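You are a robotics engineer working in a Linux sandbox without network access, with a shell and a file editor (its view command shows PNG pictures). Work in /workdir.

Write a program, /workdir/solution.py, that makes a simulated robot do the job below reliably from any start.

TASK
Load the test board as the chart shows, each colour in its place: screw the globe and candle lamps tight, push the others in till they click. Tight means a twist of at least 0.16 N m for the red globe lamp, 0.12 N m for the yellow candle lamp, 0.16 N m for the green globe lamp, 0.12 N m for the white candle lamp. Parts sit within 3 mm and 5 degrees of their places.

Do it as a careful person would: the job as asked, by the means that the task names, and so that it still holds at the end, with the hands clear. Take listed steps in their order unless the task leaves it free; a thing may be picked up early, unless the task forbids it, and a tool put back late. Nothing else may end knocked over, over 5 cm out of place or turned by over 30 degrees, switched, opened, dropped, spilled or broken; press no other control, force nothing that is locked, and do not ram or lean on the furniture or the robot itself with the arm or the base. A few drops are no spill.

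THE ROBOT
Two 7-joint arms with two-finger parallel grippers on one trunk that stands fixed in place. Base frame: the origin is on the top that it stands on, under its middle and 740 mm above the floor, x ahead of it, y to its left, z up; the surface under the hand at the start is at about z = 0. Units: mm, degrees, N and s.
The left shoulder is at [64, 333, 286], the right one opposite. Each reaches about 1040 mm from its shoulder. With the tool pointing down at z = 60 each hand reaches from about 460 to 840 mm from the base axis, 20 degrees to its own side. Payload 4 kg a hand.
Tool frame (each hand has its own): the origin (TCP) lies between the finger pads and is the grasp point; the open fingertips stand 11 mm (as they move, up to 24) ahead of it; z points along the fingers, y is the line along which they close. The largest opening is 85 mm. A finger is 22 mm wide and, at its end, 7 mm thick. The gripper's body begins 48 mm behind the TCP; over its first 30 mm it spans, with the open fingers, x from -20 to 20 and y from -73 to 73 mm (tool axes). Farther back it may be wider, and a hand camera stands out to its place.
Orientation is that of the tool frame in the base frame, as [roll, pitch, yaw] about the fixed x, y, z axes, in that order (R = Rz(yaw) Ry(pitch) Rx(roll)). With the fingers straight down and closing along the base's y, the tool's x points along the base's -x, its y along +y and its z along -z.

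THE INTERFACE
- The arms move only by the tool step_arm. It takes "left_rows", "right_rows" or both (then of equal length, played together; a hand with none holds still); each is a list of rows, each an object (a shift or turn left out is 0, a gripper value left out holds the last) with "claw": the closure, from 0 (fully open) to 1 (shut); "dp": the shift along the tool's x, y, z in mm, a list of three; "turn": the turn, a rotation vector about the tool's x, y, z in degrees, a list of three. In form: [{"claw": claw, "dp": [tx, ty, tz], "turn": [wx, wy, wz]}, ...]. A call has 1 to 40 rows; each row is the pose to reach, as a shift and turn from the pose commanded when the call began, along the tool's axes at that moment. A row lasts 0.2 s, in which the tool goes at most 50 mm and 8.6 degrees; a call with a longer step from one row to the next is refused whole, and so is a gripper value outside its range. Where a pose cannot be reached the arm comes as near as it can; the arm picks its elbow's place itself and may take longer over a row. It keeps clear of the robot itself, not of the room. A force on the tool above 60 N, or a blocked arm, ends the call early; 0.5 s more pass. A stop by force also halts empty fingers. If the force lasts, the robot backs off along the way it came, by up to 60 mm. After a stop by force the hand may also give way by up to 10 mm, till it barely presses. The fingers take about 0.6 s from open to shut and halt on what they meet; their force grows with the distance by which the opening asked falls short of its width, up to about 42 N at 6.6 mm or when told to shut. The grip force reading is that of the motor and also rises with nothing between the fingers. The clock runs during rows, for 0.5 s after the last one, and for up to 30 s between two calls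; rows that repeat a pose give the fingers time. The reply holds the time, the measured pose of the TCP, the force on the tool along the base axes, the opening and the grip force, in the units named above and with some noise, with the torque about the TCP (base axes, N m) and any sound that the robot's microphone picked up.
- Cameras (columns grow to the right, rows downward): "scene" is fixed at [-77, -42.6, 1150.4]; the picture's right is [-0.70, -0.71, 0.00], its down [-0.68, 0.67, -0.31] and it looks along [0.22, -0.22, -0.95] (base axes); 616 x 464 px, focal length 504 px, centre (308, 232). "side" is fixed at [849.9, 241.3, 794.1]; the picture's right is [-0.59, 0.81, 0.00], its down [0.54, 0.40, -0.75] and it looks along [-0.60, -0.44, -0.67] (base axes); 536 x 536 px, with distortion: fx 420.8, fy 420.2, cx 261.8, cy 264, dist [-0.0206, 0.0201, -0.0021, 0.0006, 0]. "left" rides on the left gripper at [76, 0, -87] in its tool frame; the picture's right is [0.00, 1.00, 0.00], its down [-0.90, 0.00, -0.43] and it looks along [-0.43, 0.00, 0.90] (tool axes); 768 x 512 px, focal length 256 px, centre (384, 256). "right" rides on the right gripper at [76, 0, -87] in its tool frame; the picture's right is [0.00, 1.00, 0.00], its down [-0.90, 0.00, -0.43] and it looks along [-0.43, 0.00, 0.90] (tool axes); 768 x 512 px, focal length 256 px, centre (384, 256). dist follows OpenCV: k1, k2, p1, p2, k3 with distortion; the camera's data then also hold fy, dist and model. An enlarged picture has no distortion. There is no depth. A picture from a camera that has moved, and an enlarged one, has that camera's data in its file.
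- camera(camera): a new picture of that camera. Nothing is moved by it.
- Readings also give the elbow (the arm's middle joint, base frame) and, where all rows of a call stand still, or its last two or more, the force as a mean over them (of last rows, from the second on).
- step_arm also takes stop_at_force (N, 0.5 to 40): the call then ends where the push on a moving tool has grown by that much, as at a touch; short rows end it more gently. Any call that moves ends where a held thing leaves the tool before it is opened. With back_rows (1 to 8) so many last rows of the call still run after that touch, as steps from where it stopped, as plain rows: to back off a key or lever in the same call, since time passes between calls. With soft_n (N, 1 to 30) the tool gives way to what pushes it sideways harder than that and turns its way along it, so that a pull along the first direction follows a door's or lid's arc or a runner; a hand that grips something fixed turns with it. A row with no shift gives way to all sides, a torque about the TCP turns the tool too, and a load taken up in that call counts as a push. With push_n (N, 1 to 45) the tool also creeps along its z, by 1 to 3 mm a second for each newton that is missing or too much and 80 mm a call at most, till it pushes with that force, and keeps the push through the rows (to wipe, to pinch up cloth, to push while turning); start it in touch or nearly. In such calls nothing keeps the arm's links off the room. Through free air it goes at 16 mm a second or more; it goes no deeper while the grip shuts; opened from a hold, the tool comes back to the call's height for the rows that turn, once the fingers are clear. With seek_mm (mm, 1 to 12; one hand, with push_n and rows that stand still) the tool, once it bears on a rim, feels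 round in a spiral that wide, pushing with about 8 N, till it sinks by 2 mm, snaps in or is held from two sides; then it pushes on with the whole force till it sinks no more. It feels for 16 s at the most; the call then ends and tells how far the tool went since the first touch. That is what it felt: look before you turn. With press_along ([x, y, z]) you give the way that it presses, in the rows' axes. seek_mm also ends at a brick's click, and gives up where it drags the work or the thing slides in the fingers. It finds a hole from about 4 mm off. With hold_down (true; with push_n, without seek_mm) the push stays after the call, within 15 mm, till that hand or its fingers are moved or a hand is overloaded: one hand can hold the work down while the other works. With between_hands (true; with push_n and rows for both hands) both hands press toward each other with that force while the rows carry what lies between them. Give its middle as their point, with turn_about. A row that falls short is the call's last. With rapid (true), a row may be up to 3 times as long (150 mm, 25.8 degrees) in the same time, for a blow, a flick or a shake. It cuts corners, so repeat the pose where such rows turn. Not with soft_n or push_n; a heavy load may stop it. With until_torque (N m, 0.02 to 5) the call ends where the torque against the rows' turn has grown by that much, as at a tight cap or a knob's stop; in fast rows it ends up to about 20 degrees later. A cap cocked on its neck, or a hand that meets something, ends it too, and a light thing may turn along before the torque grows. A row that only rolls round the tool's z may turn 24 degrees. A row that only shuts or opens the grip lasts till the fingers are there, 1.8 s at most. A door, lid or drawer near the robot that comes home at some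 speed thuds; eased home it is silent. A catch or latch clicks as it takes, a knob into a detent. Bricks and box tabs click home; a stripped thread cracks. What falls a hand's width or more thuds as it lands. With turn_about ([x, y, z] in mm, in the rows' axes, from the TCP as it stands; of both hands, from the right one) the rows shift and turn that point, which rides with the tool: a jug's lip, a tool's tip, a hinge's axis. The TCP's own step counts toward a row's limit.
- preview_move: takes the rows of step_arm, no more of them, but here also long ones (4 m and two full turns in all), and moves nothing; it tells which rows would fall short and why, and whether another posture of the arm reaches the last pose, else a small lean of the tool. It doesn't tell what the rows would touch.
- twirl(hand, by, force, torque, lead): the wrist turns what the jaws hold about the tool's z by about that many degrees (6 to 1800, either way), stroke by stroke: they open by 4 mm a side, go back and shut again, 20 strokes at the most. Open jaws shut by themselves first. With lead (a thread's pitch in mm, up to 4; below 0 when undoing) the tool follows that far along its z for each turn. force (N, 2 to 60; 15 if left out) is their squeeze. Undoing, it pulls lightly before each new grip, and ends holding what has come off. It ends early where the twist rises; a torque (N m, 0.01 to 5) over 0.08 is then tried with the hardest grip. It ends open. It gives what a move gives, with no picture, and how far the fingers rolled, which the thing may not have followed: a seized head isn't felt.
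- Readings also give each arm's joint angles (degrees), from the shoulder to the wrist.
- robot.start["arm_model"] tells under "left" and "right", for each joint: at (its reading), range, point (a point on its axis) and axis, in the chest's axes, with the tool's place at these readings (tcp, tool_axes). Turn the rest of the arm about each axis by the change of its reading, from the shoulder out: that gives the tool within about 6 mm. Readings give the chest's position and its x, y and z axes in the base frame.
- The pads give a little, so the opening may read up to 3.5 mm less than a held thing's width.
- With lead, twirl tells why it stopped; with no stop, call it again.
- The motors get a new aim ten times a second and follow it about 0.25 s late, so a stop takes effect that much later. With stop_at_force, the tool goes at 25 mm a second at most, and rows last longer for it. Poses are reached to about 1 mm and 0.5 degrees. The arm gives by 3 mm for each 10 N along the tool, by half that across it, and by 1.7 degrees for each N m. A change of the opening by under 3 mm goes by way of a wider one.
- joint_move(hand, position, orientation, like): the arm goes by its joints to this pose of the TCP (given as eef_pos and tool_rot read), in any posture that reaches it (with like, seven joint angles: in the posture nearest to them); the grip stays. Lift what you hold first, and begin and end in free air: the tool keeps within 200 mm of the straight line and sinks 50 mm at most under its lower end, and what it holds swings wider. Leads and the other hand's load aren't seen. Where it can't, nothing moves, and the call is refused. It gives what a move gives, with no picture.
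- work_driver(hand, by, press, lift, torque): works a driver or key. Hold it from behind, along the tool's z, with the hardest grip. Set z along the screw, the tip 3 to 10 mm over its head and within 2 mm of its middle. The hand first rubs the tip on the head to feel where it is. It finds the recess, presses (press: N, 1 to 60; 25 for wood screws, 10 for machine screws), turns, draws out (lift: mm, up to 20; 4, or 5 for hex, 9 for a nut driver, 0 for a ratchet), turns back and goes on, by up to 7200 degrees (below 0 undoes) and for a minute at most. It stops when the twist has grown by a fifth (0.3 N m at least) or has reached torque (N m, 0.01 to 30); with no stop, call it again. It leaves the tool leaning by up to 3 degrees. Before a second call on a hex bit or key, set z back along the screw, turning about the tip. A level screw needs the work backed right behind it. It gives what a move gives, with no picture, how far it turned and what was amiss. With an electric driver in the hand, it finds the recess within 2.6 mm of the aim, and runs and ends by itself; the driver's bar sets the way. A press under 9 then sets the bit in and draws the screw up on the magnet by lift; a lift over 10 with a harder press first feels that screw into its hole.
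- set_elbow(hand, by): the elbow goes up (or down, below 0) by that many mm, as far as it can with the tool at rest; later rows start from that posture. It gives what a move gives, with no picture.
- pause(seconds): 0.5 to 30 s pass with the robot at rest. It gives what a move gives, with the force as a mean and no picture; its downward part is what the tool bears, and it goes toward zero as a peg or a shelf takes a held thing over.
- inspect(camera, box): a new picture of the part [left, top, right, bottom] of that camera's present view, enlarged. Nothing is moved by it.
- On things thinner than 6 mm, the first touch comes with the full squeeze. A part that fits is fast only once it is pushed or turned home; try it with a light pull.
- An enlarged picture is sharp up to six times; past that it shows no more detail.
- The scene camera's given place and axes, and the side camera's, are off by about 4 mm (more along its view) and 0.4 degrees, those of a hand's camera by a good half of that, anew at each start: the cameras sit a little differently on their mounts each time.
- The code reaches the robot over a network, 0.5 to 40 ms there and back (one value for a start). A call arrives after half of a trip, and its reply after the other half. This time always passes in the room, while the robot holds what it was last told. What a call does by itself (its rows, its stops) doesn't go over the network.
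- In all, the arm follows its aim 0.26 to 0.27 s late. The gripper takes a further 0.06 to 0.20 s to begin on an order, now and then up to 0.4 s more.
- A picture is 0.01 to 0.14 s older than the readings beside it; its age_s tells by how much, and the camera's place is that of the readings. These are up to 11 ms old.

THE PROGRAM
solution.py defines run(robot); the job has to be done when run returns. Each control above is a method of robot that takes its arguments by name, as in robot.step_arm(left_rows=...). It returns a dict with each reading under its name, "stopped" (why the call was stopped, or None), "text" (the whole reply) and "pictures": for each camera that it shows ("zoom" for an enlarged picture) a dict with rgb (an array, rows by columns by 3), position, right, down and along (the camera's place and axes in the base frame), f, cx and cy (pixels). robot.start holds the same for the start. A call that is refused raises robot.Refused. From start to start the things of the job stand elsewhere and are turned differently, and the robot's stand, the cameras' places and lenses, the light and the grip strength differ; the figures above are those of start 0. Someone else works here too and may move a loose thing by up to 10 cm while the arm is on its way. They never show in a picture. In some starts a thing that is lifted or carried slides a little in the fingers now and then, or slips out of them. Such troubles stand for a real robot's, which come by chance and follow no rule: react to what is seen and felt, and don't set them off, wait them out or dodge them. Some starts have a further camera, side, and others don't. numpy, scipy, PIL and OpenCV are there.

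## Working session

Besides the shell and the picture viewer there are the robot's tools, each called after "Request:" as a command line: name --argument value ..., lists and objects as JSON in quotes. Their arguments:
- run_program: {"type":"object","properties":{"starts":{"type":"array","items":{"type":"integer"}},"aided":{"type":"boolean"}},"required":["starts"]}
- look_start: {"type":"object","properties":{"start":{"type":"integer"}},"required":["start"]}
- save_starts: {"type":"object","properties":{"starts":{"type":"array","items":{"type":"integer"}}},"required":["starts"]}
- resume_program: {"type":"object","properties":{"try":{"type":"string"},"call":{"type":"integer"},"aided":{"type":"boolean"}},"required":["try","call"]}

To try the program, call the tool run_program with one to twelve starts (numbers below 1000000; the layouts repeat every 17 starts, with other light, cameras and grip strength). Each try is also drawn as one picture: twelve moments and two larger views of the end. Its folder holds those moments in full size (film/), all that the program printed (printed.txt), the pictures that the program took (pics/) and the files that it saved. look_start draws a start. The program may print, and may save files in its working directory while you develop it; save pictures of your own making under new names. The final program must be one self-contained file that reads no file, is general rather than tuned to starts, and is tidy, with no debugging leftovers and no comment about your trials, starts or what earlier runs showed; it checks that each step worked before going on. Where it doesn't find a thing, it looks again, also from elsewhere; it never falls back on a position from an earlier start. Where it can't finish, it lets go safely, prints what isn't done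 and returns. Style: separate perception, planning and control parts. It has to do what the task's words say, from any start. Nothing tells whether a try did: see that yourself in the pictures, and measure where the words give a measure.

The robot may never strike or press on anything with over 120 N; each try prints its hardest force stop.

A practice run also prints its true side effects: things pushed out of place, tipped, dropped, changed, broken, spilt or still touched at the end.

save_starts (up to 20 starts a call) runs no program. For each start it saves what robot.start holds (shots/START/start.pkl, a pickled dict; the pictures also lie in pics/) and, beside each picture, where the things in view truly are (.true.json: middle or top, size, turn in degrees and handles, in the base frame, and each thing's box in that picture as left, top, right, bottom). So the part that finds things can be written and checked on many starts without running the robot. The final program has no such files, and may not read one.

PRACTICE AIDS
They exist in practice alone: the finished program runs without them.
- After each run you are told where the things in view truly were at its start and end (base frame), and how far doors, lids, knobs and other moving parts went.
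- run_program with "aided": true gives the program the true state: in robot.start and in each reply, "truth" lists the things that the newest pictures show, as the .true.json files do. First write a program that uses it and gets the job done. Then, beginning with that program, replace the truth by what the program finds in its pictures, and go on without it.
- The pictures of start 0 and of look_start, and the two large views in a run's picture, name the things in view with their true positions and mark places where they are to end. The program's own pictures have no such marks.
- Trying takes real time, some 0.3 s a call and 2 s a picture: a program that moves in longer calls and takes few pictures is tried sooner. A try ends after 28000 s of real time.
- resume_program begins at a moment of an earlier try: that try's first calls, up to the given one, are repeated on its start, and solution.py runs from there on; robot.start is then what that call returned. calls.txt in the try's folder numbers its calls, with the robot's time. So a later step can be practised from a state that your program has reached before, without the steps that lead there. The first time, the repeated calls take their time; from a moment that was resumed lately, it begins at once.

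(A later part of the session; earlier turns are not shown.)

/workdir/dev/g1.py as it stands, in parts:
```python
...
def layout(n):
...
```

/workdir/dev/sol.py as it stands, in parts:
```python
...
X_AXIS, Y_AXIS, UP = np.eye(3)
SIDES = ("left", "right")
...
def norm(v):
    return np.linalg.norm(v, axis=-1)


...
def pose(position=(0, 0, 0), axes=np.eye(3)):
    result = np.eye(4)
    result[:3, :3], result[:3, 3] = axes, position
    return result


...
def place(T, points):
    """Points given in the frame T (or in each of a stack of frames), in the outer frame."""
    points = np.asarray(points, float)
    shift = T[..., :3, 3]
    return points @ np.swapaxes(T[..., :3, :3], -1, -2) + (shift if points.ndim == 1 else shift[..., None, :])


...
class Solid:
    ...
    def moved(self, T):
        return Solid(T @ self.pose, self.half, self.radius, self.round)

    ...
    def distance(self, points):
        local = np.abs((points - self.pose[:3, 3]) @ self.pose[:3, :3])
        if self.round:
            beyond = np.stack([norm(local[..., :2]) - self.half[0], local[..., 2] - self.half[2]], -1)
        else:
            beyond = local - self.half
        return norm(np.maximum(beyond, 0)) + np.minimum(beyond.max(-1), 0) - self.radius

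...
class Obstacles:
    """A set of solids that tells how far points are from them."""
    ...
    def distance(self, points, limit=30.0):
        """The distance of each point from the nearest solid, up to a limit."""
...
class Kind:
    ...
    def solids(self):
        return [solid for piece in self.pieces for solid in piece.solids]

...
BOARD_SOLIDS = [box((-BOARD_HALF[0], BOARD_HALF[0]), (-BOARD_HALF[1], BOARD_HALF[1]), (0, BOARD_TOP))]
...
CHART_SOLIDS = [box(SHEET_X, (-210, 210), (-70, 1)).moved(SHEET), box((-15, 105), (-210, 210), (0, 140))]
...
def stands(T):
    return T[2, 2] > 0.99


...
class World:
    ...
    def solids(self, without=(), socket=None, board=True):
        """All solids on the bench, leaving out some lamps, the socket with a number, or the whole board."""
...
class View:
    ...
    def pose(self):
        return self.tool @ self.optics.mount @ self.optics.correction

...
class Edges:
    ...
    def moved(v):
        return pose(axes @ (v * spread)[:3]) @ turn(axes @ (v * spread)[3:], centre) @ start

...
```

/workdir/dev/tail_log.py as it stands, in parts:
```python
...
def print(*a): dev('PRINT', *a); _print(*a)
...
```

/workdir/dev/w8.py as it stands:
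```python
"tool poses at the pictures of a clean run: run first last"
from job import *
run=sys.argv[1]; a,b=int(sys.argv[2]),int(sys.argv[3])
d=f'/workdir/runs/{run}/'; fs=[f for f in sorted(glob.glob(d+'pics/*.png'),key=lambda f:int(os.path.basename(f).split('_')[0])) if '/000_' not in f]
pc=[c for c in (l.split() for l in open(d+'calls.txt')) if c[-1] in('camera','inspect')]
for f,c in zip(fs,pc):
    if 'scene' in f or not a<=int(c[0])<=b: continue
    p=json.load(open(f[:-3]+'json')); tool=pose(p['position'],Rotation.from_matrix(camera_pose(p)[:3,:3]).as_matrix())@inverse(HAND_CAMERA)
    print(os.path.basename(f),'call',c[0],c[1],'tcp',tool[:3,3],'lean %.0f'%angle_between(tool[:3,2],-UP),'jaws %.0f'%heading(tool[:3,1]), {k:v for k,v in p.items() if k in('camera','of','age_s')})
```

Request:
run_program --starts '[312,313,314,315,316,4101,5202,6303,7404,8505,9606,10707]'

```text
start 312: the program ran to its end; ended at 818 s after 604 calls; force stops 0; side effects: none; picture: runs/032_start312/film.png
truly, at the start (base frame, mm): blue spot lamp middle [190.0, -592.0, 24.0], turned -109.0 degrees; orange spot lamp middle [498.0, 79.0, 24.0], turned -74.0 degrees; pink capsule lamp middle [480.0, -622.0, 29.0], turned 27.0 degrees; purple capsule lamp middle [179.0, -69.0, 29.0], turned 110.0 degrees; red globe lamp middle [388.0, -204.0, 44.0], turned 37.0 degrees; yellow candle lamp middle [399.0, 229.0, 47.0], turned 11.0 degrees; green globe lamp middle [138.0, 93.0, 44.0], turned -164.0 degrees; white candle lamp middle [297.0, -735.0, 47.0], turned -171.0 degrees; black tube lamp middle [84.0, 24.0, 51.0], turned 130.0 degrees; teal tube lamp middle [412.0, -274.0, 51.0], turned 12.0 degrees; loading chart middle [573.0, -244.0, 133.0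], turned -86.0 degrees; lamp carrier middle [310.0, -565.0, 13.0], turned -90.0 degrees; lamp carrier middle [310.0, 65.0, 13.0], turned -90.0 degrees; parts crate middle [620.0, -710.0, 45.0], turned -92.0 degrees
truly, at the end (base frame, mm): blue spot lamp middle [249.0, -220.0, 52.0], turned -90.0 degrees; orange spot lamp middle [249.0, -340.0, 52.0], turned -90.0 degrees; pink capsule lamp middle [249.0, -160.0, 57.0], turned 90.0 degrees; purple capsule lamp middle [249.0, -280.0, 57.0], turned 90.0 degrees; red globe lamp middle [325.0, -124.0, 72.0], turned 40.0 degrees; yellow candle lamp middle [325.0, -208.0, 75.0], turned -28.0 degrees; green globe lamp middle [325.0, -292.0, 72.0], turned 132.0 degrees; white candle lamp middle [325.0, -376.0, 75.0], turned -116.0 degrees; black tube lamp middle [249.0, -100.0, 79.0], turned -90.0 degrees; teal tube lamp middle [249.0, -400.0, 79.0], turned -91.0 degrees
All lamps are in their sockets.

start 313: the program ran to its end; ended at 795 s after 554 calls; force stops 0; side effects: none; picture: runs/032_start313/film.png
truly, at the start (base frame, mm): blue spot lamp middle [169.0, -330.0, 24.0], turned 44.0 degrees; orange spot lamp middle [288.0, 451.0, 30.0], turned -158.0 degrees; pink capsule lamp middle [221.0, -222.0, 29.0], turned 42.0 degrees; purple capsule lamp middle [408.0, 165.0, 29.0], turned 20.0 degrees; red globe lamp middle [129.0, -216.0, 44.0], turned -45.0 degrees; yellow candle lamp middle [469.0, 436.0, 47.0], turned -135.0 degrees; green globe lamp middle [101.0, 167.0, 44.0], turned 76.0 degrees; white candle lamp middle [440.0, -318.0, 47.0], turned -109.0 degrees; black tube lamp middle [264.0, 294.0, 57.0], turned 146.0 degrees; teal tube lamp middle [365.0, -353.0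, 57.0], turned 47.0 degrees; loading chart middle [544.0, -46.0, 133.0], turned -88.0 degrees; lamp carrier middle [310.0, -265.0, 13.0], turned -90.0 degrees; parts crate middle [620.0, -410.0, 45.0], turned -92.0 degrees; lamp carrier middle [310.0, 365.0, 13.0], turned -90.0 degrees
truly, at the end (base frame, mm): blue spot lamp middle [249.0, 80.0, 52.0], turned -90.0 degrees; orange spot lamp middle [249.0, -40.0, 52.0], turned 91.0 degrees; pink capsule lamp middle [249.0, 140.0, 57.0], turned 91.0 degrees; purple capsule lamp middle [249.0, 20.0, 57.0], turned -90.0 degrees; red globe lamp middle [325.0, 176.0, 72.0], turned 9.0 degrees; yellow candle lamp middle [325.0, 92.0, 75.0], turned 173.0 degrees; green globe lamp middle [325.0, 8.0, 72.0], turned 53.0 degrees; white candle lamp middle [325.0, -76.0, 75.0], turned -165.0 degrees; black tube lamp middle [249.0, 200.0, 79.0], turned 90.0 degrees; teal tube lamp middle [249.0, -100.0, 79.0], turned 90.0 degrees
All lamps are in their sockets.

start 314: the program ran to its end; ended at 725 s after 544 calls; force stops 0; side effects: none; picture: runs/032_start314/film.png
truly, at the start (base frame, mm): blue spot lamp middle [156.0, -110.0, 24.0], turned -33.0 degrees; orange spot lamp middle [205.0, 535.0, 24.0], turned -2.0 degrees; pink capsule lamp middle [437.0, -235.0, 29.0], turned 158.0 degrees; purple capsule lamp middle [513.0, 641.0, 29.0], turned -92.0 degrees; red globe lamp middle [416.0, -20.0, 50.0], turned 100.0 degrees; yellow candle lamp middle [322.0, 484.0, 53.0], turned -63.0 degrees; green globe lamp middle [408.0, 388.0, 44.0], turned -169.0 degrees; white candle lamp middle [170.0, 45.0, 47.0], turned -123.0 degrees; black tube lamp middle [83.0, 611.0, 51.0], turned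 -44.0 degrees; teal tube lamp middle [215.0, -221.0, 51.0], turned 141.0 degrees; lamp carrier middle [350.0, -61.0, 13.0], turned -93.0 degrees; loading chart middle [573.0, 247.0, 133.0], turned -92.0 degrees; lamp carrier middle [338.0, 558.0, 13.0], turned -92.0 degrees; parts crate middle [620.0, -210.0, 45.0], turned -92.0 degrees
truly, at the end (base frame, mm): blue spot lamp middle [249.0, 280.0, 52.0], turned -89.0 degrees; orange spot lamp middle [249.0, 160.0, 52.0], turned -90.0 degrees; pink capsule lamp middle [249.0, 340.0, 57.0], turned -90.0 degrees; purple capsule lamp middle [249.0, 220.0, 57.0], turned -90.0 degrees; red globe lamp middle [325.0, 376.0, 72.0], turned 159.0 degrees; yellow candle lamp middle [325.0, 292.0, 75.0], turned -94.0 degrees; green globe lamp middle [325.0, 208.0, 72.0], turned -161.0 degrees; white candle lamp middle [325.0, 124.0, 75.0], turned -88.0 degrees; black tube lamp middle [249.0, 400.0, 79.0], turned -90.0 degrees; teal tube lamp middle [249.0, 100.0, 79.0], turned 90.0 degrees
All lamps are in their sockets.

start 315: the program ran to its end; ended at 896 s after 654 calls; force stops 0; side effects: none; picture: runs/032_start315/film.png
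truly, at the start (base frame, mm): blue spot lamp middle [216.0, -360.0, 24.0], turned 84.0 degrees; orange spot lamp middle [212.0, 65.0, 24.0], turned -67.0 degrees; pink capsule lamp middle [556.0, -326.0, 29.0], turned 42.0 degrees; purple capsule lamp middle [209.0, 315.0, 29.0], turned -5.0 degrees; red globe lamp middle [337.0, -347.0, 36.0], turned -155.0 degrees; yellow candle lamp middle [506.0, 222.0, 47.0], turned -9.0 degrees; green globe lamp middle [403.0, 90.0, 44.0], turned -109.0 degrees; white candle lamp middle [238.0, -618.0, 47.0], turned 104.0 degrees; black tube lamp middle [421.0, 289.0, 51.0], turned 86.0 degrees; teal tube lamp middle [131.0, -510.0, 51.0], turned -143.0 degrees; loading chart middle [552.0, -45.0, 133.0], turned -90.0 degrees; lamp carrier middle [310.0, 165.0, 13.0], turned -90.0 degrees; lamp carrier middle [310.0, -465.0, 13.0], turned -90.0 degrees
truly, at the end (base frame, mm): blue spot lamp middle [249.0, -120.0, 52.0], turned -91.0 degrees; orange spot lamp middle [249.0, -240.0, 52.0], turned -90.0 degrees; pink capsule lamp middle [249.0, -60.0, 57.0], turned 91.0 degrees; purple capsule lamp middle [249.0, -180.0, 57.0], turned 90.0 degrees; red globe lamp middle [325.0, -24.0, 72.0], turned 27.0 degrees; yellow candle lamp middle [325.0, -108.0, 75.0], turned -36.0 degrees; green globe lamp middle [325.0, -192.0, 72.0], turned -141.0 degrees; white candle lamp middle [325.0, -276.0, 75.0], turned 176.0 degrees; black tube lamp middle [249.0, 0.0, 79.0], turned 90.0 degrees; teal tube lamp middle [249.0, -300.0, 79.0], turned -90.0 degrees
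All lamps are in their sockets.

start 316: the program ran to its end; ended at 880 s after 635 calls; force stops 0; side effects: none; picture: runs/032_start316/film.png
truly, at the start (base frame, mm): blue spot lamp middle [205.0, -319.0, 30.0], turned -64.0 degrees; orange spot lamp middle [179.0, 421.0, 24.0], turned 92.0 degrees; pink capsule lamp middle [437.0, -404.0, 29.0], turned -144.0 degrees; purple capsule lamp middle [67.0, 63.0, 29.0], turned 164.0 degrees; red globe lamp middle [297.0, -179.0, 50.0], turned 119.0 degrees; yellow candle lamp middle [434.0, 420.0, 47.0], turned -112.0 degrees; green globe lamp middle [72.0, 220.0, 44.0], turned -164.0 degrees; white candle lamp middle [161.0, -117.0, 47.0], turned -10.0 degrees; black tube lamp middle [427.0, 480.0, 51.0], turned 89.0 degrees; teal tube lamp middle [464.0, -221.0, 51.0], turned 36.0 degrees; loading chart middle [561.0, 113.0, 133.0], turned -80.0 degrees; parts crate middle [620.0, -410.0, 45.0], turned -92.0 degrees; lamp carrier middle [272.0, -265.0, 13.0], turned -98.0 degrees; lamp carrier middle [310.0, 365.0, 13.0], turned -90.0 degrees
truly, at the end (base frame, mm): blue spot lamp middle [249.0, 80.0, 52.0], turned -90.0 degrees; orange spot lamp middle [249.0, -40.0, 52.0], turned -90.0 degrees; pink capsule lamp middle [249.0, 140.0, 57.0], turned -92.0 degrees; purple capsule lamp middle [249.0, 20.0, 57.0], turned -90.0 degrees; red globe lamp middle [325.0, 176.0, 72.0], turned 162.0 degrees; yellow candle lamp middle [325.0, 92.0, 75.0], turned 104.0 degrees; green globe lamp middle [325.0, 8.0, 72.0], turned 148.0 degrees; white candle lamp middle [325.0, -76.0, 75.0], turned 13.0 degrees; black tube lamp middle [249.0, 200.0, 79.0], turned 90.0 degrees; teal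 tube lamp middle [249.0, -100.0, 79.0], turned 90.0 degrees
All lamps are in their sockets.

start 4101: the program ran to its end; ended at 927 s after 670 calls; force stops 0; side effects: none; picture: runs/032_start4101/film.png
truly, at the start (base frame, mm): blue spot lamp middle [198.0, -558.0, 24.0], turned 8.0 degrees; orange spot lamp middle [251.0, 63.0, 24.0], turned 73.0 degrees; pink capsule lamp middle [228.0, -624.0, 29.0], turned 109.0 degrees; purple capsule lamp middle [439.0, 118.0, 29.0], turned -120.0 degrees; red globe lamp middle [402.0, -296.0, 44.0], turned 64.0 degrees; yellow candle lamp middle [358.0, 309.0, 47.0], turned 54.0 degrees; green globe lamp middle [80.0, 107.0, 44.0], turned -18.0 degrees; white candle lamp middle [191.0, -461.0, 18.0], turned -152.0 degrees; black tube lamp middle [417.0, -55.0, 51.0], turned -15.0 degrees; teal tube lamp middle [412.0, -405.0, 51.0], turned -161.0 degrees; loading chart middle [580.0, -208.0, 133.0], turned -99.0 degrees; lamp carrier middle [310.0, -465.0, 13.0], turned -90.0 degrees; parts crate middle [620.0, -610.0, 45.0], turned -92.0 degrees; lamp carrier middle [310.0, 165.0, 13.0], turned -90.0 degrees
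truly, at the end (base frame, mm): blue spot lamp middle [249.0, -120.0, 52.0], turned 90.0 degrees; orange spot lamp middle [249.0, -240.0, 52.0], turned -90.0 degrees; pink capsule lamp middle [249.0, -60.0, 57.0], turned -90.0 degrees; purple capsule lamp middle [249.0, -180.0, 57.0], turned -90.0 degrees; red globe lamp middle [325.0, -24.0, 72.0], turned 107.0 degrees; yellow candle lamp middle [325.0, -108.0, 75.0], turned 6.0 degrees; green globe lamp middle [325.0, -192.0, 72.0], turned -76.0 degrees; white candle lamp middle [325.0, -276.0, 75.0], turned 127.0 degrees; black tube lamp middle [249.0, 0.0, 79.0], turned 90.0 degrees; teal tube lamp middle [249.0, -300.0, 79.0], turned -90.0 degrees
Setback: the white candle lamp could not be measured.
Setback: no clear way was found.
All lamps are in their sockets.

start 5202: the program ran to its end; ended at 822 s after 603 calls; force stops 0; side effects: none; picture: runs/032_start5202/film.png
truly, at the start (base frame, mm): blue spot lamp middle [404.0, -424.0, 24.0], turned -48.0 degrees; orange spot lamp middle [152.0, 67.0, 24.0], turned 104.0 degrees; pink capsule lamp middle [112.0, -631.0, 29.0], turned 102.0 degrees; purple capsule lamp middle [213.0, 154.0, 29.0], turned 55.0 degrees; red globe lamp middle [322.0, -505.0, 50.0], turned -112.0 degrees; yellow candle lamp middle [145.0, -47.0, 47.0], turned 106.0 degrees; green globe lamp middle [398.0, 207.0, 44.0], turned -127.0 degrees; white candle lamp middle [416.0, -313.0, 47.0], turned -49.0 degrees; black tube lamp middle [427.0, 80.0, 51.0], turned -82.0 degrees; teal tube lamp middle [486.0, -654.0, 51.0], turned 72.0 degrees; loading chart middle [564.0, -150.0, 133.0], turned -88.0 degrees; lamp carrier middle [310.0, 65.0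, 13.0], turned -90.0 degrees; lamp carrier middle [331.0, -593.0, 13.0], turned -86.0 degrees; parts crate middle [620.0, -710.0, 45.0], turned -92.0 degrees
truly, at the end (base frame, mm): blue spot lamp middle [249.0, -220.0, 52.0], turned -90.0 degrees; orange spot lamp middle [249.0, -340.0, 52.0], turned -90.0 degrees; pink capsule lamp middle [249.0, -160.0, 57.0], turned -90.0 degrees; purple capsule lamp middle [249.0, -280.0, 57.0], turned 88.0 degrees; red globe lamp middle [325.0, -124.0, 72.0], turned -31.0 degrees; yellow candle lamp middle [325.0, -208.0, 75.0], turned 66.0 degrees; green globe lamp middle [325.0, -292.0, 72.0], turned -170.0 degrees; white candle lamp middle [325.0, -376.0, 75.0], turned -150.0 degrees; black tube lamp middle [249.0, -100.0, 79.0], turned -90.0 degrees; teal tube lamp middle [249.0, -400.0, 79.0], turned 90.0 degrees
All lamps are in their sockets.

start 6303: the program ran to its end; ended at 772 s after 560 calls; force stops 0; side effects: none; picture: runs/032_start6303/film.png
truly, at the start (base frame, mm): blue spot lamp middle [182.0, -546.0, 24.0], turned -113.0 degrees; orange spot lamp middle [513.0, 279.0, 24.0], turned 78.0 degrees; pink capsule lamp middle [206.0, -330.0, 29.0], turned -42.0 degrees; purple capsule lamp middle [362.0, 350.0, 35.0], turned 54.0 degrees; red globe lamp middle [403.0, 20.0, 44.0], turned -137.0 degrees; yellow candle lamp middle [156.0, 439.0, 47.0], turned 47.0 degrees; green globe lamp middle [172.0, 319.0, 44.0], turned -129.0 degrees; white candle lamp middle [291.0, -502.0, 47.0], turned 12.0 degrees; black tube lamp middle [434.0, 345.0, 51.0], turned -153.0 degrees; teal tube lamp middle [406.0, -349.0, 51.0], turned -144.0 degrees; loading chart middle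 [594.0, -95.0, 133.0], turned -102.0 degrees; lamp carrier middle [310.0, -365.0, 13.0], turned -90.0 degrees; parts crate middle [620.0, -510.0, 45.0], turned -92.0 degrees; lamp carrier middle [310.0, 265.0, 13.0], turned -90.0 degrees
truly, at the end (base frame, mm): blue spot lamp middle [249.0, -20.0, 52.0], turned 90.0 degrees; orange spot lamp middle [249.0, -140.0, 52.0], turned 90.0 degrees; pink capsule lamp middle [249.0, 40.0, 57.0], turned -89.0 degrees; purple capsule lamp middle [249.0, -80.0, 57.0], turned -89.0 degrees; red globe lamp middle [325.0, 76.0, 72.0], turned -132.0 degrees; yellow candle lamp middle [325.0, -8.0, 75.0], turned 64.0 degrees; green globe lamp middle [325.0, -92.0, 72.0], turned 57.0 degrees; white candle lamp middle [325.0, -176.0, 75.0], turned 86.0 degrees; black tube lamp middle [249.0, 100.0, 79.0], turned 90.0 degrees; teal tube lamp middle [249.0, -200.0, 79.0], turned -90.0 degrees
All lamps are in their sockets.

start 7404: the program ran to its end; ended at 802 s after 593 calls; force stops 0; side effects: none; picture: runs/032_start7404/film.png
truly, at the start (base frame, mm): blue spot lamp middle [216.0, -360.0, 24.0], turned 84.0 degrees; orange spot lamp middle [212.0, 65.0, 24.0], turned -67.0 degrees; pink capsule lamp middle [556.0, -326.0, 29.0], turned 42.0 degrees; purple capsule lamp middle [209.0, 315.0, 29.0], turned -5.0 degrees; red globe lamp middle [337.0, -347.0, 36.0], turned -155.0 degrees; yellow candle lamp middle [506.0, 222.0, 47.0], turned -9.0 degrees; green globe lamp middle [403.0, 90.0, 44.0], turned -109.0 degrees; white candle lamp middle [238.0, -618.0, 47.0], turned 104.0 degrees; black tube lamp middle [420.0, 289.0, 51.0], turned 86.0 degrees; teal tube lamp middle [131.0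, -510.0, 51.0], turned -143.0 degrees; loading chart middle [552.0, -45.0, 133.0], turned -90.0 degrees; parts crate middle [620.0, -610.0, 45.0], turned -92.0 degrees; lamp carrier middle [310.0, -465.0, 13.0], turned -90.0 degrees; lamp carrier middle [310.0, 165.0, 13.0], turned -90.0 degrees
truly, at the end (base frame, mm): blue spot lamp middle [249.0, -120.0, 52.0], turned -90.0 degrees; orange spot lamp middle [249.0, -240.0, 52.0], turned -90.0 degrees; pink capsule lamp middle [249.0, -60.0, 57.0], turned 91.0 degrees; purple capsule lamp middle [249.0, -180.0, 57.0], turned 90.0 degrees; red globe lamp middle [325.0, -24.0, 72.0], turned 34.0 degrees; yellow candle lamp middle [325.0, -108.0, 75.0], turned -50.0 degrees; green globe lamp middle [325.0, -192.0, 72.0], turned -139.0 degrees; white candle lamp middle [325.0, -276.0, 75.0], turned 170.0 degrees; black tube lamp middle [249.0, 0.0, 79.0], turned 90.0 degrees; teal tube lamp middle [249.0, -300.0, 79.0], turned -90.0 degrees
All lamps are in their sockets.

start 8505: the program ran to its end; ended at 822 s after 597 calls; force stops 0; side effects: none; picture: runs/032_start8505/film.png
truly, at the start (base frame, mm): blue spot lamp middle [464.0, -218.0, 24.0], turned 136.0 degrees; orange spot lamp middle [234.0, 437.0, 30.0], turned 0.0 degrees; pink capsule lamp middle [212.0, -97.0, 35.0], turned 29.0 degrees; purple capsule lamp middle [386.0, 217.0, 29.0], turned -169.0 degrees; red globe lamp middle [381.0, -108.0, 44.0], turned -29.0 degrees; yellow candle lamp middle [189.0, 285.0, 47.0], turned -131.0 degrees; green globe lamp middle [423.0, 555.0, 44.0], turned -45.0 degrees; white candle lamp middle [188.0, 74.0, 47.0], turned 35.0 degrees; black tube lamp middle [428.0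, 284.0, 8.0], turned -160.0 degrees; teal tube lamp middle [457.0, -131.0, 51.0], turned 81.0 degrees; loading chart middle [573.0, 199.0, 133.0], turned -73.0 degrees; parts crate middle [620.0, -260.0, 45.0], turned -92.0 degrees; lamp carrier middle [189.0, -129.0, 13.0], turned -73.0 degrees; lamp carrier middle [271.0, 522.0, 13.0], turned -71.0 degrees
truly, at the end (base frame, mm): blue spot lamp middle [249.0, 230.0, 52.0], turned -90.0 degrees; orange spot lamp middle [249.0, 110.0, 52.0], turned -89.0 degrees; pink capsule lamp middle [249.0, 290.0, 57.0], turned 90.0 degrees; purple capsule lamp middle [249.0, 170.0, 57.0], turned 91.0 degrees; red globe lamp middle [325.0, 326.0, 72.0], turned 35.0 degrees; yellow candle lamp middle [325.0, 242.0, 75.0], turned 6.0 degrees; green globe lamp middle [325.0, 158.0, 72.0], turned -114.0 degrees; white candle lamp middle [325.0, 74.0, 75.0], turned 60.0 degrees; black tube lamp middle [249.0, 350.0, 79.0], turned -90.0 degrees; teal tube lamp middle [249.0, 50.0, 79.0], turned 90.0 degrees
All lamps are in their sockets.

start 9606: the program ran to its end; ended at 789 s after 590 calls; force stops 0; side effects: none; picture: runs/032_start9606/film.png
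truly, at the start (base frame, mm): blue spot lamp middle [359.0, -641.0, 24.0], turned 173.0 degrees; orange spot lamp middle [378.0, -65.0, 24.0], turned -115.0 degrees; pink capsule lamp middle [294.0, -343.0, 27.0], turned -108.0 degrees; purple capsule lamp middle [120.0, 17.0, 29.0], turned 95.0 degrees; red globe lamp middle [415.0, -315.0, 44.0], turned 7.0 degrees; yellow candle lamp middle [532.0, 244.0, 47.0], turned 15.0 degrees; green globe lamp middle [85.0, 169.0, 44.0], turned -37.0 degrees; white candle lamp middle [140.0, -419.0, 47.0], turned 80.0 degrees; black tube lamp middle [420.0, 58.0, 51.0], turned -20.0 degrees; teal tube lamp middle [407.0, -203.0, 51.0], turned 47.0 degrees; loading chart middle [573.0, -138.0, 133.0], turned -94.0 degrees; parts crate middle [620.0, -610.0, 45.0], turned -92.0 degrees; lamp carrier middle [329.0, -455.0, 13.0], turned -89.0 degrees; lamp carrier middle [310.0, 165.0, 13.0], turned -90.0 degrees
truly, at the end (base frame, mm): blue spot lamp middle [249.0, -120.0, 52.0], turned -90.0 degrees; orange spot lamp middle [249.0, -240.0, 52.0], turned -91.0 degrees; pink capsule lamp middle [249.0, -60.0, 57.0], turned 93.0 degrees; purple capsule lamp middle [249.0, -180.0, 57.0], turned 90.0 degrees; red globe lamp middle [325.0, -24.0, 72.0], turned 65.0 degrees; yellow candle lamp middle [325.0, -108.0, 75.0], turned -29.0 degrees; green globe lamp middle [325.0, -192.0, 72.0], turned -92.0 degrees; white candle lamp middle [325.0, -276.0, 75.0], turned -155.0 degrees; black tube lamp middle [249.0, 0.0, 79.0], turned -90.0 degrees; teal tube lamp middle [249.0, -300.0, 79.0], turned 90.0 degrees
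All lamps are in their sockets.

start 10707: the program ran to its end; ended at 942 s after 673 calls; force stops 0; side effects: none; picture: runs/032_start10707/film.png
truly, at the start (base frame, mm): blue spot lamp middle [278.0, -345.0, 24.0], turned -119.0 degrees; orange spot lamp middle [504.0, 399.0, 24.0], turned -164.0 degrees; pink capsule lamp middle [441.0, -45.0, 29.0], turned 44.0 degrees; purple capsule lamp middle [431.0, 346.0, 29.0], turned -39.0 degrees; red globe lamp middle [155.0, -257.0, 44.0], turned -45.0 degrees; yellow candle lamp middle [451.0, 596.0, 47.0], turned -91.0 degrees; green globe lamp middle [170.0, 383.0, 44.0], turned 134.0 degrees; white candle lamp middle [426.0, 76.0, 47.0], turned 133.0 degrees; black tube lamp middle [341.0, 624.0, 8.0], turned -175.0 degrees; teal tube lamp middle [279.0, -194.0, 57.0], turned -13.0 degrees; lamp carrier middle [310.0, 465.0, 13.0], turned -90.0 degrees; loading chart middle [584.0, 89.0, 133.0], turned -86.0 degrees; lamp carrier middle [280.0, -151.0, 13.0], turned -90.0 degrees
truly, at the end (base frame, mm): blue spot lamp middle [249.0, 180.0, 52.0], turned 90.0 degrees; orange spot lamp middle [249.0, 60.0, 52.0], turned 90.0 degrees; pink capsule lamp middle [249.0, 240.0, 57.0], turned 90.0 degrees; purple capsule lamp middle [249.0, 120.0, 57.0], turned -90.0 degrees; red globe lamp middle [325.0, 276.0, 72.0], turned 37.0 degrees; yellow candle lamp middle [325.0, 192.0, 75.0], turned -143.0 degrees; green globe lamp middle [325.0, 108.0, 72.0], turned -4.0 degrees; white candle lamp middle [325.0, 24.0, 75.0], turned 137.0 degrees; black tube lamp middle [249.0, 300.0, 79.0], turned 90.0 degrees; teal tube lamp middle [249.0, 0.0, 79.0], turned 90.0 degrees
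All lamps are in their sockets.
```

```bash
cd /workdir/dev; echo 306; python w8.py 031_start306 0 9999 | awk '{ $1=""; print }' | sed 's/{.*//' | python -c "
import sys,re
for l in sys.stdin:
    v=re.search(r'\[(.*)\]',l).group(1).split(); x,y,z=map(float,v)
    if (abs(x-416)<40 and abs(y+313)<40 or abs(x-325)<20 and abs(y+376)<20): print(l.strip())"; echo 5202;  python w8.py 032_start5202 0 9999 | awk '{ $1=""; print }' | sed 's/{.*//' | python -c "
import sys,re
for l in sys.stdin:
    v=re.search(r'\[(.*)\]',l).group(1).split(); x,y,z=map(float,v)
    if (abs(x-416)<40 and abs(y+313)<40 or abs(x-325)<20 and abs(y+376)<20): print(l.strip())"; echo 4101; python w8.py 032_start4101 40 190 | sed 's/{.*//'
```

```text
306
call 55 85.0 tcp [ 315.5 -374.5 158.7] lean 1 jaws -100
call 56 85.1 tcp [ 315.5 -374.5 158.8] lean 1 jaws -100
call 316 472.9 tcp [ 416.1 -313. 131.4] lean 0 jaws 17
call 318 477.1 tcp [ 414.6 -310.6 59.1] lean 0 jaws 17
call 322 481.1 tcp [ 415.8 -312.8 80. ] lean 1 jaws 17
call 325 483.8 tcp [ 324.5 -374.7 136.3] lean 1 jaws 15
call 387 580.8 tcp [ 325.1 -373.9 159.9] lean 0 jaws 9
5202
call 54 60.8 tcp [ 317.2 -376.1 238.6] lean 0 jaws -40
call 331 478.2 tcp [ 417.1 -313.2 133.9] lean 0 jaws 27
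call 334 483.3 tcp [ 416.3 -314.7 59.4] lean 0 jaws 27
call 339 488.2 tcp [ 416.1 -313.9 79.6] lean 0 jaws 27
call 342 490.3 tcp [ 326.6 -378.6 138. ] lean 0 jaws 15
call 411 607.3 tcp [ 325.1 -376.8 158.4] lean 0 jaws 27
4101
049_zoom.png call 43 47.9 tcp [279.3 -51.2 159.1] lean 0 jaws -30 
055_zoom.png call 48 55.0 tcp [ 257.2 -160.6  161.8] lean 0 jaws -140 
060_zoom.png call 52 61.0 tcp [ 304.5 -241.7  159.1] lean 0 jaws 50 
063_zoom.png call 55 64.2 tcp [ 302.6 -241.1  240. ] lean 0 jaws -40 
067_right.png call 58 82.5 tcp [ 360.8 -379.9  159.9] lean 0 jaws -70 
068_zoom.png call 59 82.5 tcp [ 360.8 -379.9  160. ] lean 0 jaws -70 
071_zoom.png call 62 85.8 tcp [ 195.6 -702.3  160.6] lean 0 jaws -100 
075_zoom.png call 65 87.7 tcp [ 278.7 -712.9  157.7] lean 0 jaws -90 
082_zoom.png call 71 97.9 tcp [ 183.  -474.9   74.9] lean 20 jaws 81 
084_zoom.png call 73 100.8 tcp [ 186.  -463.3   33.9] lean 20 jaws 80 
089_zoom.png call 77 105.1 tcp [ 184.7 -469.4   55.2] lean 20 jaws 81 
093_zoom.png call 80 107.9 tcp [ 427.5 -655.7   75.3] lean 20 jaws 81 
104_right.png call 90 118.9 tcp [ 393.6 -906.4  159.3] lean 0 jaws 90 
105_zoom.png call 91 119.0 tcp [ 393.6 -906.6  159.4] lean 0 jaws 90 
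109_zoom.png call 94 121.9 tcp [ 226.8 -525.4  155.2] lean 0 jaws 130 
112_zoom.png call 97 123.3 tcp [ 305.2 -417.   160.2] lean 0 jaws 130 
115_zoom.png call 100 126.6 tcp [ 362.1 -585.1  339.8] lean 0 jaws 140 
119_zoom.png call 103 128.3 tcp [ 520.6 -593.8  339.2] lean 0 jaws -180 
122_zoom.png call 106 130.6 tcp [ 625.  -430.   339.5] lean 0 jaws -130 
125_right.png call 109 134.4 tcp [ 450.4 -397.5  161.3] lean 0 jaws -100 
126_zoom.png call 110 134.5 tcp [ 450.5 -397.6  161.4] lean 0 jaws -100 
130_zoom.png call 113 138.0 tcp [ 187.8 -554.1  155.7] lean 0 jaws 150 
133_zoom.png call 116 139.7 tcp [ 305.6 -417.6  156.4] lean 0 jaws 130 
138_zoom.png call 120 148.0 tcp [ 424.  -643.1   74.2] lean 41 jaws -99 
141_zoom.png call 123 151.6 tcp [ 422.2 -646.9   33.6] lean 41 jaws -100 
145_zoom.png call 127 155.5 tcp [ 422.9 -645.7   52. ] lean 41 jaws -100 
150_zoom.png call 131 159.8 tcp [ 418.5 -646.9   71.7] lean 42 jaws -100 
164_right.png call 143 178.6 tcp [ 160.9 -617.3  159.4] lean 0 jaws 170 
165_zoom.png call 144 178.6 tcp [ 160.8 -617.5  159.7] lean 0 jaws 170 
168_zoom.png call 147 182.6 tcp [ 362.7 -378.9  159. ] lean 1 jaws -70 
171_zoom.png call 150 183.9 tcp [ 304.7 -419.2  159.2] lean 1 jaws -50 
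176_zoom.png call 154 190.5 tcp [ 415.7 -651.9   70.6] lean 60 jaws -99 
179_zoom.png call 157 194.1 tcp [ 416.7 -647.4   29.6] lean 60 jaws -99 
183_zoom.png call 161 198.5 tcp [ 415.9 -649.1   49.6] lean 59 jaws -99 
188_zoom.png call 165 207.8 tcp [ 318.6 -261.3  137.4] lean 36 jaws 24 
207_zoom.png call 181 247.7 tcp [ 325.5 -276.5  154.1] lean 0 jaws 11 
```

```bash
cd /workdir; cat src/48_sockets.py
```

```text
def socket_targets(world, lamp):
    """The poses in which a lamp can go into its socket: a plug fits two ways, a thread any way."""
    seat = raised(world.seat(lamp), THREAD_TURNS * lamp.kind.lead)
    return np.array([seat @ turn(UP * yaw) for yaw in range(0, 360, 15 if lamp.kind.lead else 180)])


def resting_poses(world, lamp, tilt=None):
    """Poses of a lamp on the roomiest parts of the bench, with all headings: at a tilt, or resting as it does now."""
    if tilt is None:
        tilt = 0.0 if stands(lamp.pose) else 180.0 if face_down(lamp.pose) else lamp.kind.lying_tilt
    spots = grid(spaced(150, 450, 25), world.board[1, 3] + spaced(-500, 500, 25), [15])
    room = obstacles_around(world, lamp).distance(spots, 120.0)
    spots = spots[distinct(spots, np.where(room > 55, room - norm(spots - lamp.pose[:3, 3]) / 50, -np.inf), 90, 10)]
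    axis = lamp.pose[:3, 2]
    turns = [turn(swing(UP, axis) * (tilt / max(angle_between(UP, axis), 1e-6) - 1)) @ pose(axes=lamp.pose[:3, :3])]
    if face_down(lamp.pose):
        turns = [turn(X_AXIS * tilt), turn(X_AXIS * -tilt)]
    centred = [T @ pose(-lamp.kind.heart) for T in turns]
    rests = [raised(T, -place(T, lamp.kind.corners)[:, 2].min()) for T in centred]
    poses = [flat_pose(x, y, yaw) @ T for x, y, _ in spots for yaw in range(0, 360, 30) for T in rests]
    return np.reshape(poses, (-1, 4, 4))


def handiest(poses, kind, routers):
    """Those poses of a lamp in which an arm can take it as it would hold it over its socket, the easiest first."""
    if not len(poses):
        return poses
    grips = [grip for grip in grips_on(kind, poses[0]) if grip.lean < 50]
    tools = poses[:, None] @ np.array([grip.tool for grip in sorted(grips, key=lambda grip: grip.cost)[:40]])
    strain = np.min([router.model.strain(tools).min(1) for router in routers.values()], axis=0)
    return poses[[i for i in np.argsort(strain, kind="stable") if strain[i] < 0.6]]


def plan_transfer(world, lamp, routers, states, sides):
    """A transfer of a lamp by one of some hands, rather by the first; or None. It goes into the socket or,
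    where that is awkward or too early, to a pose from which it will be easy."""
    kind, upright = lamp.kind, stands(lamp.pose)
    planner = TransferPlanner(kind, lamp.pose, routers, states, max(lamp.tries - 1, 0))
    if face_down(lamp.pose):
        on_rim = handiest(resting_poses(world, lamp, 90.0), kind, routers)     # from there it tips onto its side
        return planner.best(on_rim, False, sides) or planner.best(resting_poses(world, lamp), False, sides)
    sockets = socket_targets(world, lamp)
    standing = [] if upright or kind.lead else resting_poses(world, lamp, 0.0)
    limit = np.inf if upright else AWKWARD

    def by_way_of_bench(goals, into_socket):
        for T in handiest(resting_poses(world, lamp), kind, routers)[:40] if len(goals) else ():
            transfer = planner.best(T[None], False, sides)
            if transfer and TransferPlanner(kind, T, routers, states).best(goals, into_socket, limit=limit):
                return transfer
        return None

    def stood_up():
        return planner.best(standing, False, sides, limit) or by_way_of_bench(standing, False)

    direct = None
    if upright or not world.is_early(lamp):
        direct = planner.best(sockets, True, sides[:1], EASY) or planner.best(sockets, True, sides, limit)
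    return (direct or (kind.steady and stood_up()) or by_way_of_bench(sockets, True)
            or planner.best(sockets, True, sides) or stood_up())


def plan_putting_down(world, lamp, router, state, held):
    """A pose on a free part of the bench, like the one it was taken from, to which a held lamp can go; or None."""
    targets = resting_poses(world, lamp)
    tools = targets @ inverse(held)
    for i in np.argsort(router.effort(state, tools) + 20 * router.model.strain(tools) ** 2)[:40]:
        if room_to_let_go(router, tools[i], state.opening) > 1.0:
            route = router.route(state, raised(tools[i], HOVER), place(held, lamp.kind.skin))
            if route and router.follow(route[1], [tools[i]]) is not None:
                return targets[i]
    return None


def arm_effort(model, points):
    """How hard it is for an arm to get to some points with its fingers straight down: above 1 it has to lean them."""
    tools = np.array([model.upright(point * (1, 1, 0) + UP * 90) for point in points])
    return (model.strain(tools) ** 2).sum() + norm(tools[:, :3, 3] - model.foot).sum() / 2000


def likely_side(models, points, active):
    """The side whose hand gets to some points most easily."""
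    return min(models, key=lambda side: arm_effort(models[side], points) + 0.1 * (side != active))


def held_between_pads(held, grip):
    """The pose that a lamp takes in the tool's frame when the jaws close: in their middle, and square to them."""
    planned, point = inverse(grip.tool), UP * grip.tool[2, 3]
    if grip.hold.flat:
        held = turn(swing(held[:3, :3] @ grip.tool[:3, 1], Y_AXIS), place(held, point)) @ held
    return pose(Y_AXIS * (place(planned, point) - place(held, point))) @ held


def plan_rise(model, state, top):
    """A path straight up to some height, or as far as the arm can go. The tool leans on the way only if it has to."""
    path, tool, joints = [], state.tool, state.joints
    for step in np.diff(spaced(0, max(top - tool[2, 3], 0), 20)):
        choices = (way_out(tool, step) @ turn(7 * lean) for lean in (0 * UP, Y_AXIS, -Y_AXIS, X_AXIS, -X_AXIS))
        tool, result = next(((T, result) for T in choices if (result := model.follow(joints, [T]))), (None, None))
        if result is None:
            break
        path, joints = path + [tool], result[0]
    return path


def plan_catch(router, state, seat, lead):
    """Tool poses that turn a held lamp about its socket's axis, by up to a quarter turn, so that its thread takes."""
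    path, joints = [], state.joints
    for angle in range(6, 91, 6):
        tool = raised(turn(UP * -angle, seat[:3, 3]) @ state.tool, -lead * angle / 360)
        joints = router.follow(joints, [tool])
        if joints is None or router.model.strain(tool) > 0.97 or room_to_let_go(router, tool, state.opening) < 2:
            break
        path.append(tool)
    return path


def roll_room(router, state, sign):
    """By how many degrees the tool can roll one way (1 or -1) from where it is."""
    joints, angle, roll = state.joints, 0.0, router.model.roll(state.tool)
    while sign * roll + angle < 140:
        joints = router.follow(joints, [state.tool @ turn(UP * sign * (angle + 10))])
        if joints is None or np.abs(joints[6] - router.model.limits[6]).min() < 15:
            break
        angle += 10
    return angle


def screwing_pose(model, lamp, roll):
    """The tool pose in which the jaws are round an upright lamp, right on its axis."""
    hold = lamp.kind.holds[0]
    return model.upright(lamp.pose[:3, 3] + UP * (hold.heights[0] + fingertip(hold.width) - 14), roll)
```

```bash
cd /workdir/dev; for f in g2 g3 g4 g5 g6 g7; do echo "== $f: $(wc -l < $f.py) lines"; head -3 $f.py | cut -c1-220; done; cat g1.py | cut -c1-240
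```

```text
== g2: 12 lines
from g1 import *
for n in sys.argv[1:]:
    st,M,w=layout(n); H={s:home(st,M,w,s) for s in SIDES}; o=f'{n}'; t=time.time(); rng=np.random.default_rng(int(n))
== g3: 22 lines
from g1 import *
import collections
C=collections.Counter()
== g4: 40 lines
"Monte Carlo of co-worker moves: plans only. args layout:seed"
from g1 import *
import copy
== g5: 25 lines
"draw and diagnose the failures of g4"
from g4 import *
import collections
== g6: 20 lines
"replay plan_transfer at a logged moment: run colour n"
from job import *
from g1 import try_plan, home, routers
== g7: 10 lines
"margin of the plug grip in layout 5"
from job import *
from g1 import try_plan, home, routers
from data import *
from sol import *
import sol
np.set_printoptions(precision=0,suppress=True,linewidth=200)
def layout(n):
    st=pickle.load(open(f'/workdir/shots/{n}/start.pkl','rb')); T={}
    for j in glob.glob(f'/workdir/shots/{n}/**/*.true.json',recursive=True):
        d=json.load(open(j)); d=d if isinstance(d,list) else d.get('things',d)
        for t in d: T[t['name'].split()[0] if t['name'].endswith('lamp') else t['name']+(str(t['centre'][1]) if 'carrier' in t['name'] else '')]=t
    if glob.glob(f'/workdir/runs/009_start{n}/log.pkl'): T.update(truth(load(f'009_start{n}')))
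    M={s:ArmModel(st,s) for s in SIDES}; w=World([M[s].column for s in SIDES])
    fp=lambda t:flat_pose(*t['centre'][:2],t['yaw']+90)
    for k,t in T.items():
        if 'crate' in k: w.crate=fp(t)
        if 'chart' in k: w.chart=fp(t)
        if 'carrier' in k: w.carriers.append(fp(t))
    w.board=flat_pose(286.9,w.crate[1,3]+460 if w.crate is not None else round(np.mean([c[1,3] for c in w.carriers])/50)*50)
    sock=dict(zip('black pink blue purple orange teal red yellow green white'.split(),range(10)))
    for l in w.lamps:
        l.socket=sock[l.colour]; t=T.get(l.colour)
        if t and not t.get('tilt'): l.pose=flat_pose(*t['centre'][:2],t['yaw'],t['foot_top_z'][0])
    for l in w.lamps:
        if l.pose is None and l.colour in T:
            fn=f'/workdir/runs/009_start{n}/lying.pkl'
            if not glob.glob(fn):
                import p6; D,_,V,w2=p6.setup(f'009_start{n}')
                for a,b in zip(w2.lamps,w.lamps): a.pose=b.pose
                P=LampSearch(w2,w2.lamps[w.lamps.index(l)],V).find(np.array(T[l.colour]['centre']),50)[1]; pickle.dump(P,open(fn,'wb'))
            l.pose=pickle.load(open(fn,'rb'))
    return st,M,w
def home(st,M,w,s): return plan_parking(w,M[s])
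def routers(M,w,l,H): return {s:Router(w,M[s],M[o].solids(H[o].joints),[l],l.socket) for s,o in (SIDES,SIDES[::-1])}
def try_plan(st,M,w,l,H):
    s=likely_side(M,[l.pose[:3,3],w.seat(l)[:3,3]],None); return plan_transfer(w,l,routers(M,w,l,H),H,(s,SIDES[s=='left']))
if __name__=='__main__':
  for n in sys.argv[1:]:
    st,M,w=layout(n); H={s:home(st,M,w,s) for s in SIDES}; o=f'{n} by{w.board[1,3]:.0f}'; t=time.time()
    class C: world=w; models=M; active=None
    for l in w.lamps:
        if l.pose is None: o+=f' {l.colour[:3]}?'; l.done=True
    while l:=next_lamp(C):
        o+=f' {l.colour[:3]}'+('*' if l.pose[2,2]<.97 else '')
        tr=try_plan(st,M,w,l,H)
        o+=':'+(f'{tr.side[0]}{tr.grip.lean:.0f}c{tr.cost:.1f}' if tr else f'FAIL{l.pose[:3,3]}')
        if not tr: l.tries+=4; l.blocked=True; continue
        C.active=tr.side
        for k in w.lamps: k.blocked=False
        if tr.into_socket: l.pose=w.seat(l); l.done=True
        else: l.tries+=1; l.pose=tr.target; o+=f'->{l.pose[:2,3]}T{angle_between(l.pose[:3,2],UP):.0f}'
    print(o,'%.0fs'%(time.time()-t),flush=True)
```

```bash
cd /workdir/dev; cat g4.py | cut -c1-260; nproc; python - <<'E'
from g1 import *
import collections
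rows=[]
for n in range(17):
    st,M,w=layout(n); by=w.board[1,3]
    for l in w.lamps:
        if l.pose is None: continue
        ob=Obstacles(w.solids([l])+w.columns); pts=place(l.pose,l.kind.skin); top=pts[pts[:,2]>30] if stands(l.pose) else pts
        others=min(norm((o.pose[:2,3]-l.pose[:2,3])) for o in w.lamps if o is not l and o.pose is not None)
        col=min(norm(l.pose[:2,3]-M[s].foot[:2]) for s in SIDES)
        bd=Obstacles([s.moved(w.board) for s in BOARD_SOLIDS]).distance(l.pose[None,:3,3]*(1,1,0)+UP*10,400)[0]
        ch=Obstacles([s.moved(w.chart) for s in CHART_SOLIDS]).distance(l.pose[None,:3,3]*(1,1,0)+UP*10,400)[0]
        rows.append((n,l.colour,l.pose[0,3],l.pose[1,3]-by,l.pose[1,3],stands(l.pose),others,col,norm(l.pose[:2,3]),bd,ch))
    print(n,by,M['left'].foot,M['right'].foot,end=' | ')
print()
A=np.array([r[2:] for r in rows if r[5]],float)
for i,k in enumerate('x dy y stands others column post board chart'.split()): print(k,np.percentile(A[:,i],[0,2,5,25,50,75,95,100]))
for c in 'black pink blue purple orange teal red yellow green white'.split(): print(c,[int(np.sign(r[3])) for r in rows if r[1]==c].count(1),end='; ')
E
```

```text
"Monte Carlo of co-worker moves: plans only. args layout:seed"
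from g1 import *
import copy
def rest(l,rng,xy):
    k=l.kind; tilt,roll={GLOBE:[(78,0)],CANDLE:[(96,0)],TUBE:[(93,90),(93,90),(93,270),(92,0)],CAPSULE:[(90,rng.uniform(0,180))],SPOT:[(57,90),(64,0),(180,0)]}[k][rng.integers({TUBE:4,SPOT:3}.get(k,1))]
    T=turn(UP*rng.uniform(0,360))@turn(Y_AXIS*tilt)@turn(UP*roll)@pose(-UP*k.length/2); T=raised(T,-place(T,k.corners)[:,2].min())
    return pose((*xy,0))@T
def finish(st,M,w,H,C,target,log):
    while not target.done and (l:=next_lamp(C)):
        if target.tries>=MOST_TRIES or (l is not target and not target.blocked and target.tries<MANY_TRIES): l=target
        if l.tries>=MOST_TRIES: break
        tr=try_plan(st,M,w,l,H); log.append(l.colour[:3]+':'+(f'{tr.side[0]}{tr.grip.lean:.0f}' if tr else 'X'))
        if not tr: l.tries+=4; l.blocked=True; continue
        C.active=tr.side
        for k in w.lamps: k.blocked=False
        if tr.into_socket: l.pose=w.seat(l); l.done=True
        else:
            l.tries+=1; T=tr.target; log[-1]+='>'
            if l.kind is SPOT and abs(T[2,2])<.1:
                T=turn(np.cross(T[:3,2],UP)*33,place(T,l.kind.heart))@T; T=raised(T,-place(T,l.kind.corners)[:,2].min())
            if l.kind is CAPSULE and T[2,2]>.99:
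                T=T@turn(X_AXIS*90)@turn(UP*np.random.uniform(-20,20)); T=raised(T,-place(T,l.kind.corners)[:,2].min()); log[-1]+='^'
            l.pose=T
if __name__=='__main__':
  for a in sys.argv[1:]:
    n,seed=a.split(':'); st,M,w=layout(n); H={s:home(st,M,w,s) for s in SIDES}; rng=np.random.default_rng(int(n)+100*int(seed)); t=time.time(); o=[]
    class C: world=w; models=M; active=None
    for l in w.lamps:
        if l.pose is None: l.done=True
    while l:=next_lamp(C):
        save=[(k.pose,k.done,k.tries,k.blocked) for k in w.lamps]; ob=obstacles_around(w,l); c=place(l.pose,l.kind.heart)[:2]
        for _ in range(300):
            b=rng.uniform(0,6.3); T=rest(l,rng,c+rng.uniform(40,120)*np.array([np.cos(b),np.sin(b)]))
            if ob.distance(place(T,l.kind.skin)).min()>1: break
        l.pose=T; log=[]; state=[(k.pose,k.done) for k in w.lamps]; finish(st,M,w,H,C,l,log)
        if not l.done: pickle.dump((n,l.colour,state),open(f'/workdir/v/fail_{n}_{seed}_{l.colour}.pkl','wb'))
        if not l.done or 'X' in ''.join(log): o.append(('ok ' if l.done else 'FAIL ')+f'{l.colour}{place(T,l.kind.heart)[:2]}t{angle_between(T[:3,2],UP):.0f} '+' '.join(log[:6]))
        for k,s in zip(w.lamps,save): k.pose,k.done,k.tries,k.blocked=s
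        l.pose=w.seat(l); l.done=True
    print(a,f'by{w.board[1,3]:.0f} {time.time()-t:.0f}s',' || '.join(o),flush=True)
2
0 -250.0 [ 60. 330.   0.] [  60. -330.    0.] | 1 -150.0 [ 60. 330.   0.] [  60. -330.    0.] | 2 -50.0 [ 60. 330.   0.] [  60. -330.    0.] | 3 200.0 [ 60. 330.   0.] [  60. -330.    0.] | 4 -150.0 [ 60. 330.   0.] [  60. -330.    0.] | 5 200.0 [ 60. 330.   0.] [  60. -330.    0.] | 6 -250.0 [ 60. 330.   0.] [  60. -330.    0.] | 7 50.0 [ 60. 330.   0.] [  60. -330.    0.] | 8 250.0 [ 60. 330.   0.] [  60. -330.    0.] | 9 -150.0 [ 60. 330.   0.] [  60. -330.    0.] | 10 50.0 [ 60. 330.   0.] [  60. -330.    0.] | 11 100.0 [ 60. 330.   0.] [  60. -330.    0.] | 12 150.0 [ 60. 330.   0.] [  60. -330.    0.] | 13 -50.0 [ 60. 330.   0.] [  60. -330.    0.] | 14 150.0 [ 60. 330.   0.] [  60. -330.    0.] | 15 50.0 [ 60. 330.   0.] [  60. -330.    0.] | 16 0.0 [ 60. 330.   0.] [  60. -330.    0.] | 
x [ 47.  81.  88. 171. 316. 418. 487. 556.]
dy [-496. -485. -471. -279.   20.  276.  430.  489.]
y [-735. -630. -560. -244.   24.  286.  506.  641.]
stands [1. 1. 1. 1. 1. 1. 1. 1.]
others [ 46.  62.  72.  99. 129. 174. 228. 305.]
column [ 90. 102. 116. 219. 311. 389. 473. 550.]
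post [ 87. 123. 166. 333. 452. 549. 662. 821.]
board [  7.  16.  21.  56. 127. 213. 287. 310.]
chart [ 34.  44.  53. 105. 257. 329. 400. 400.]
black 17; pink 1; blue 0; purple 16; orange 17; teal 0; red 3; yellow 17; green 17; white 0; 
```

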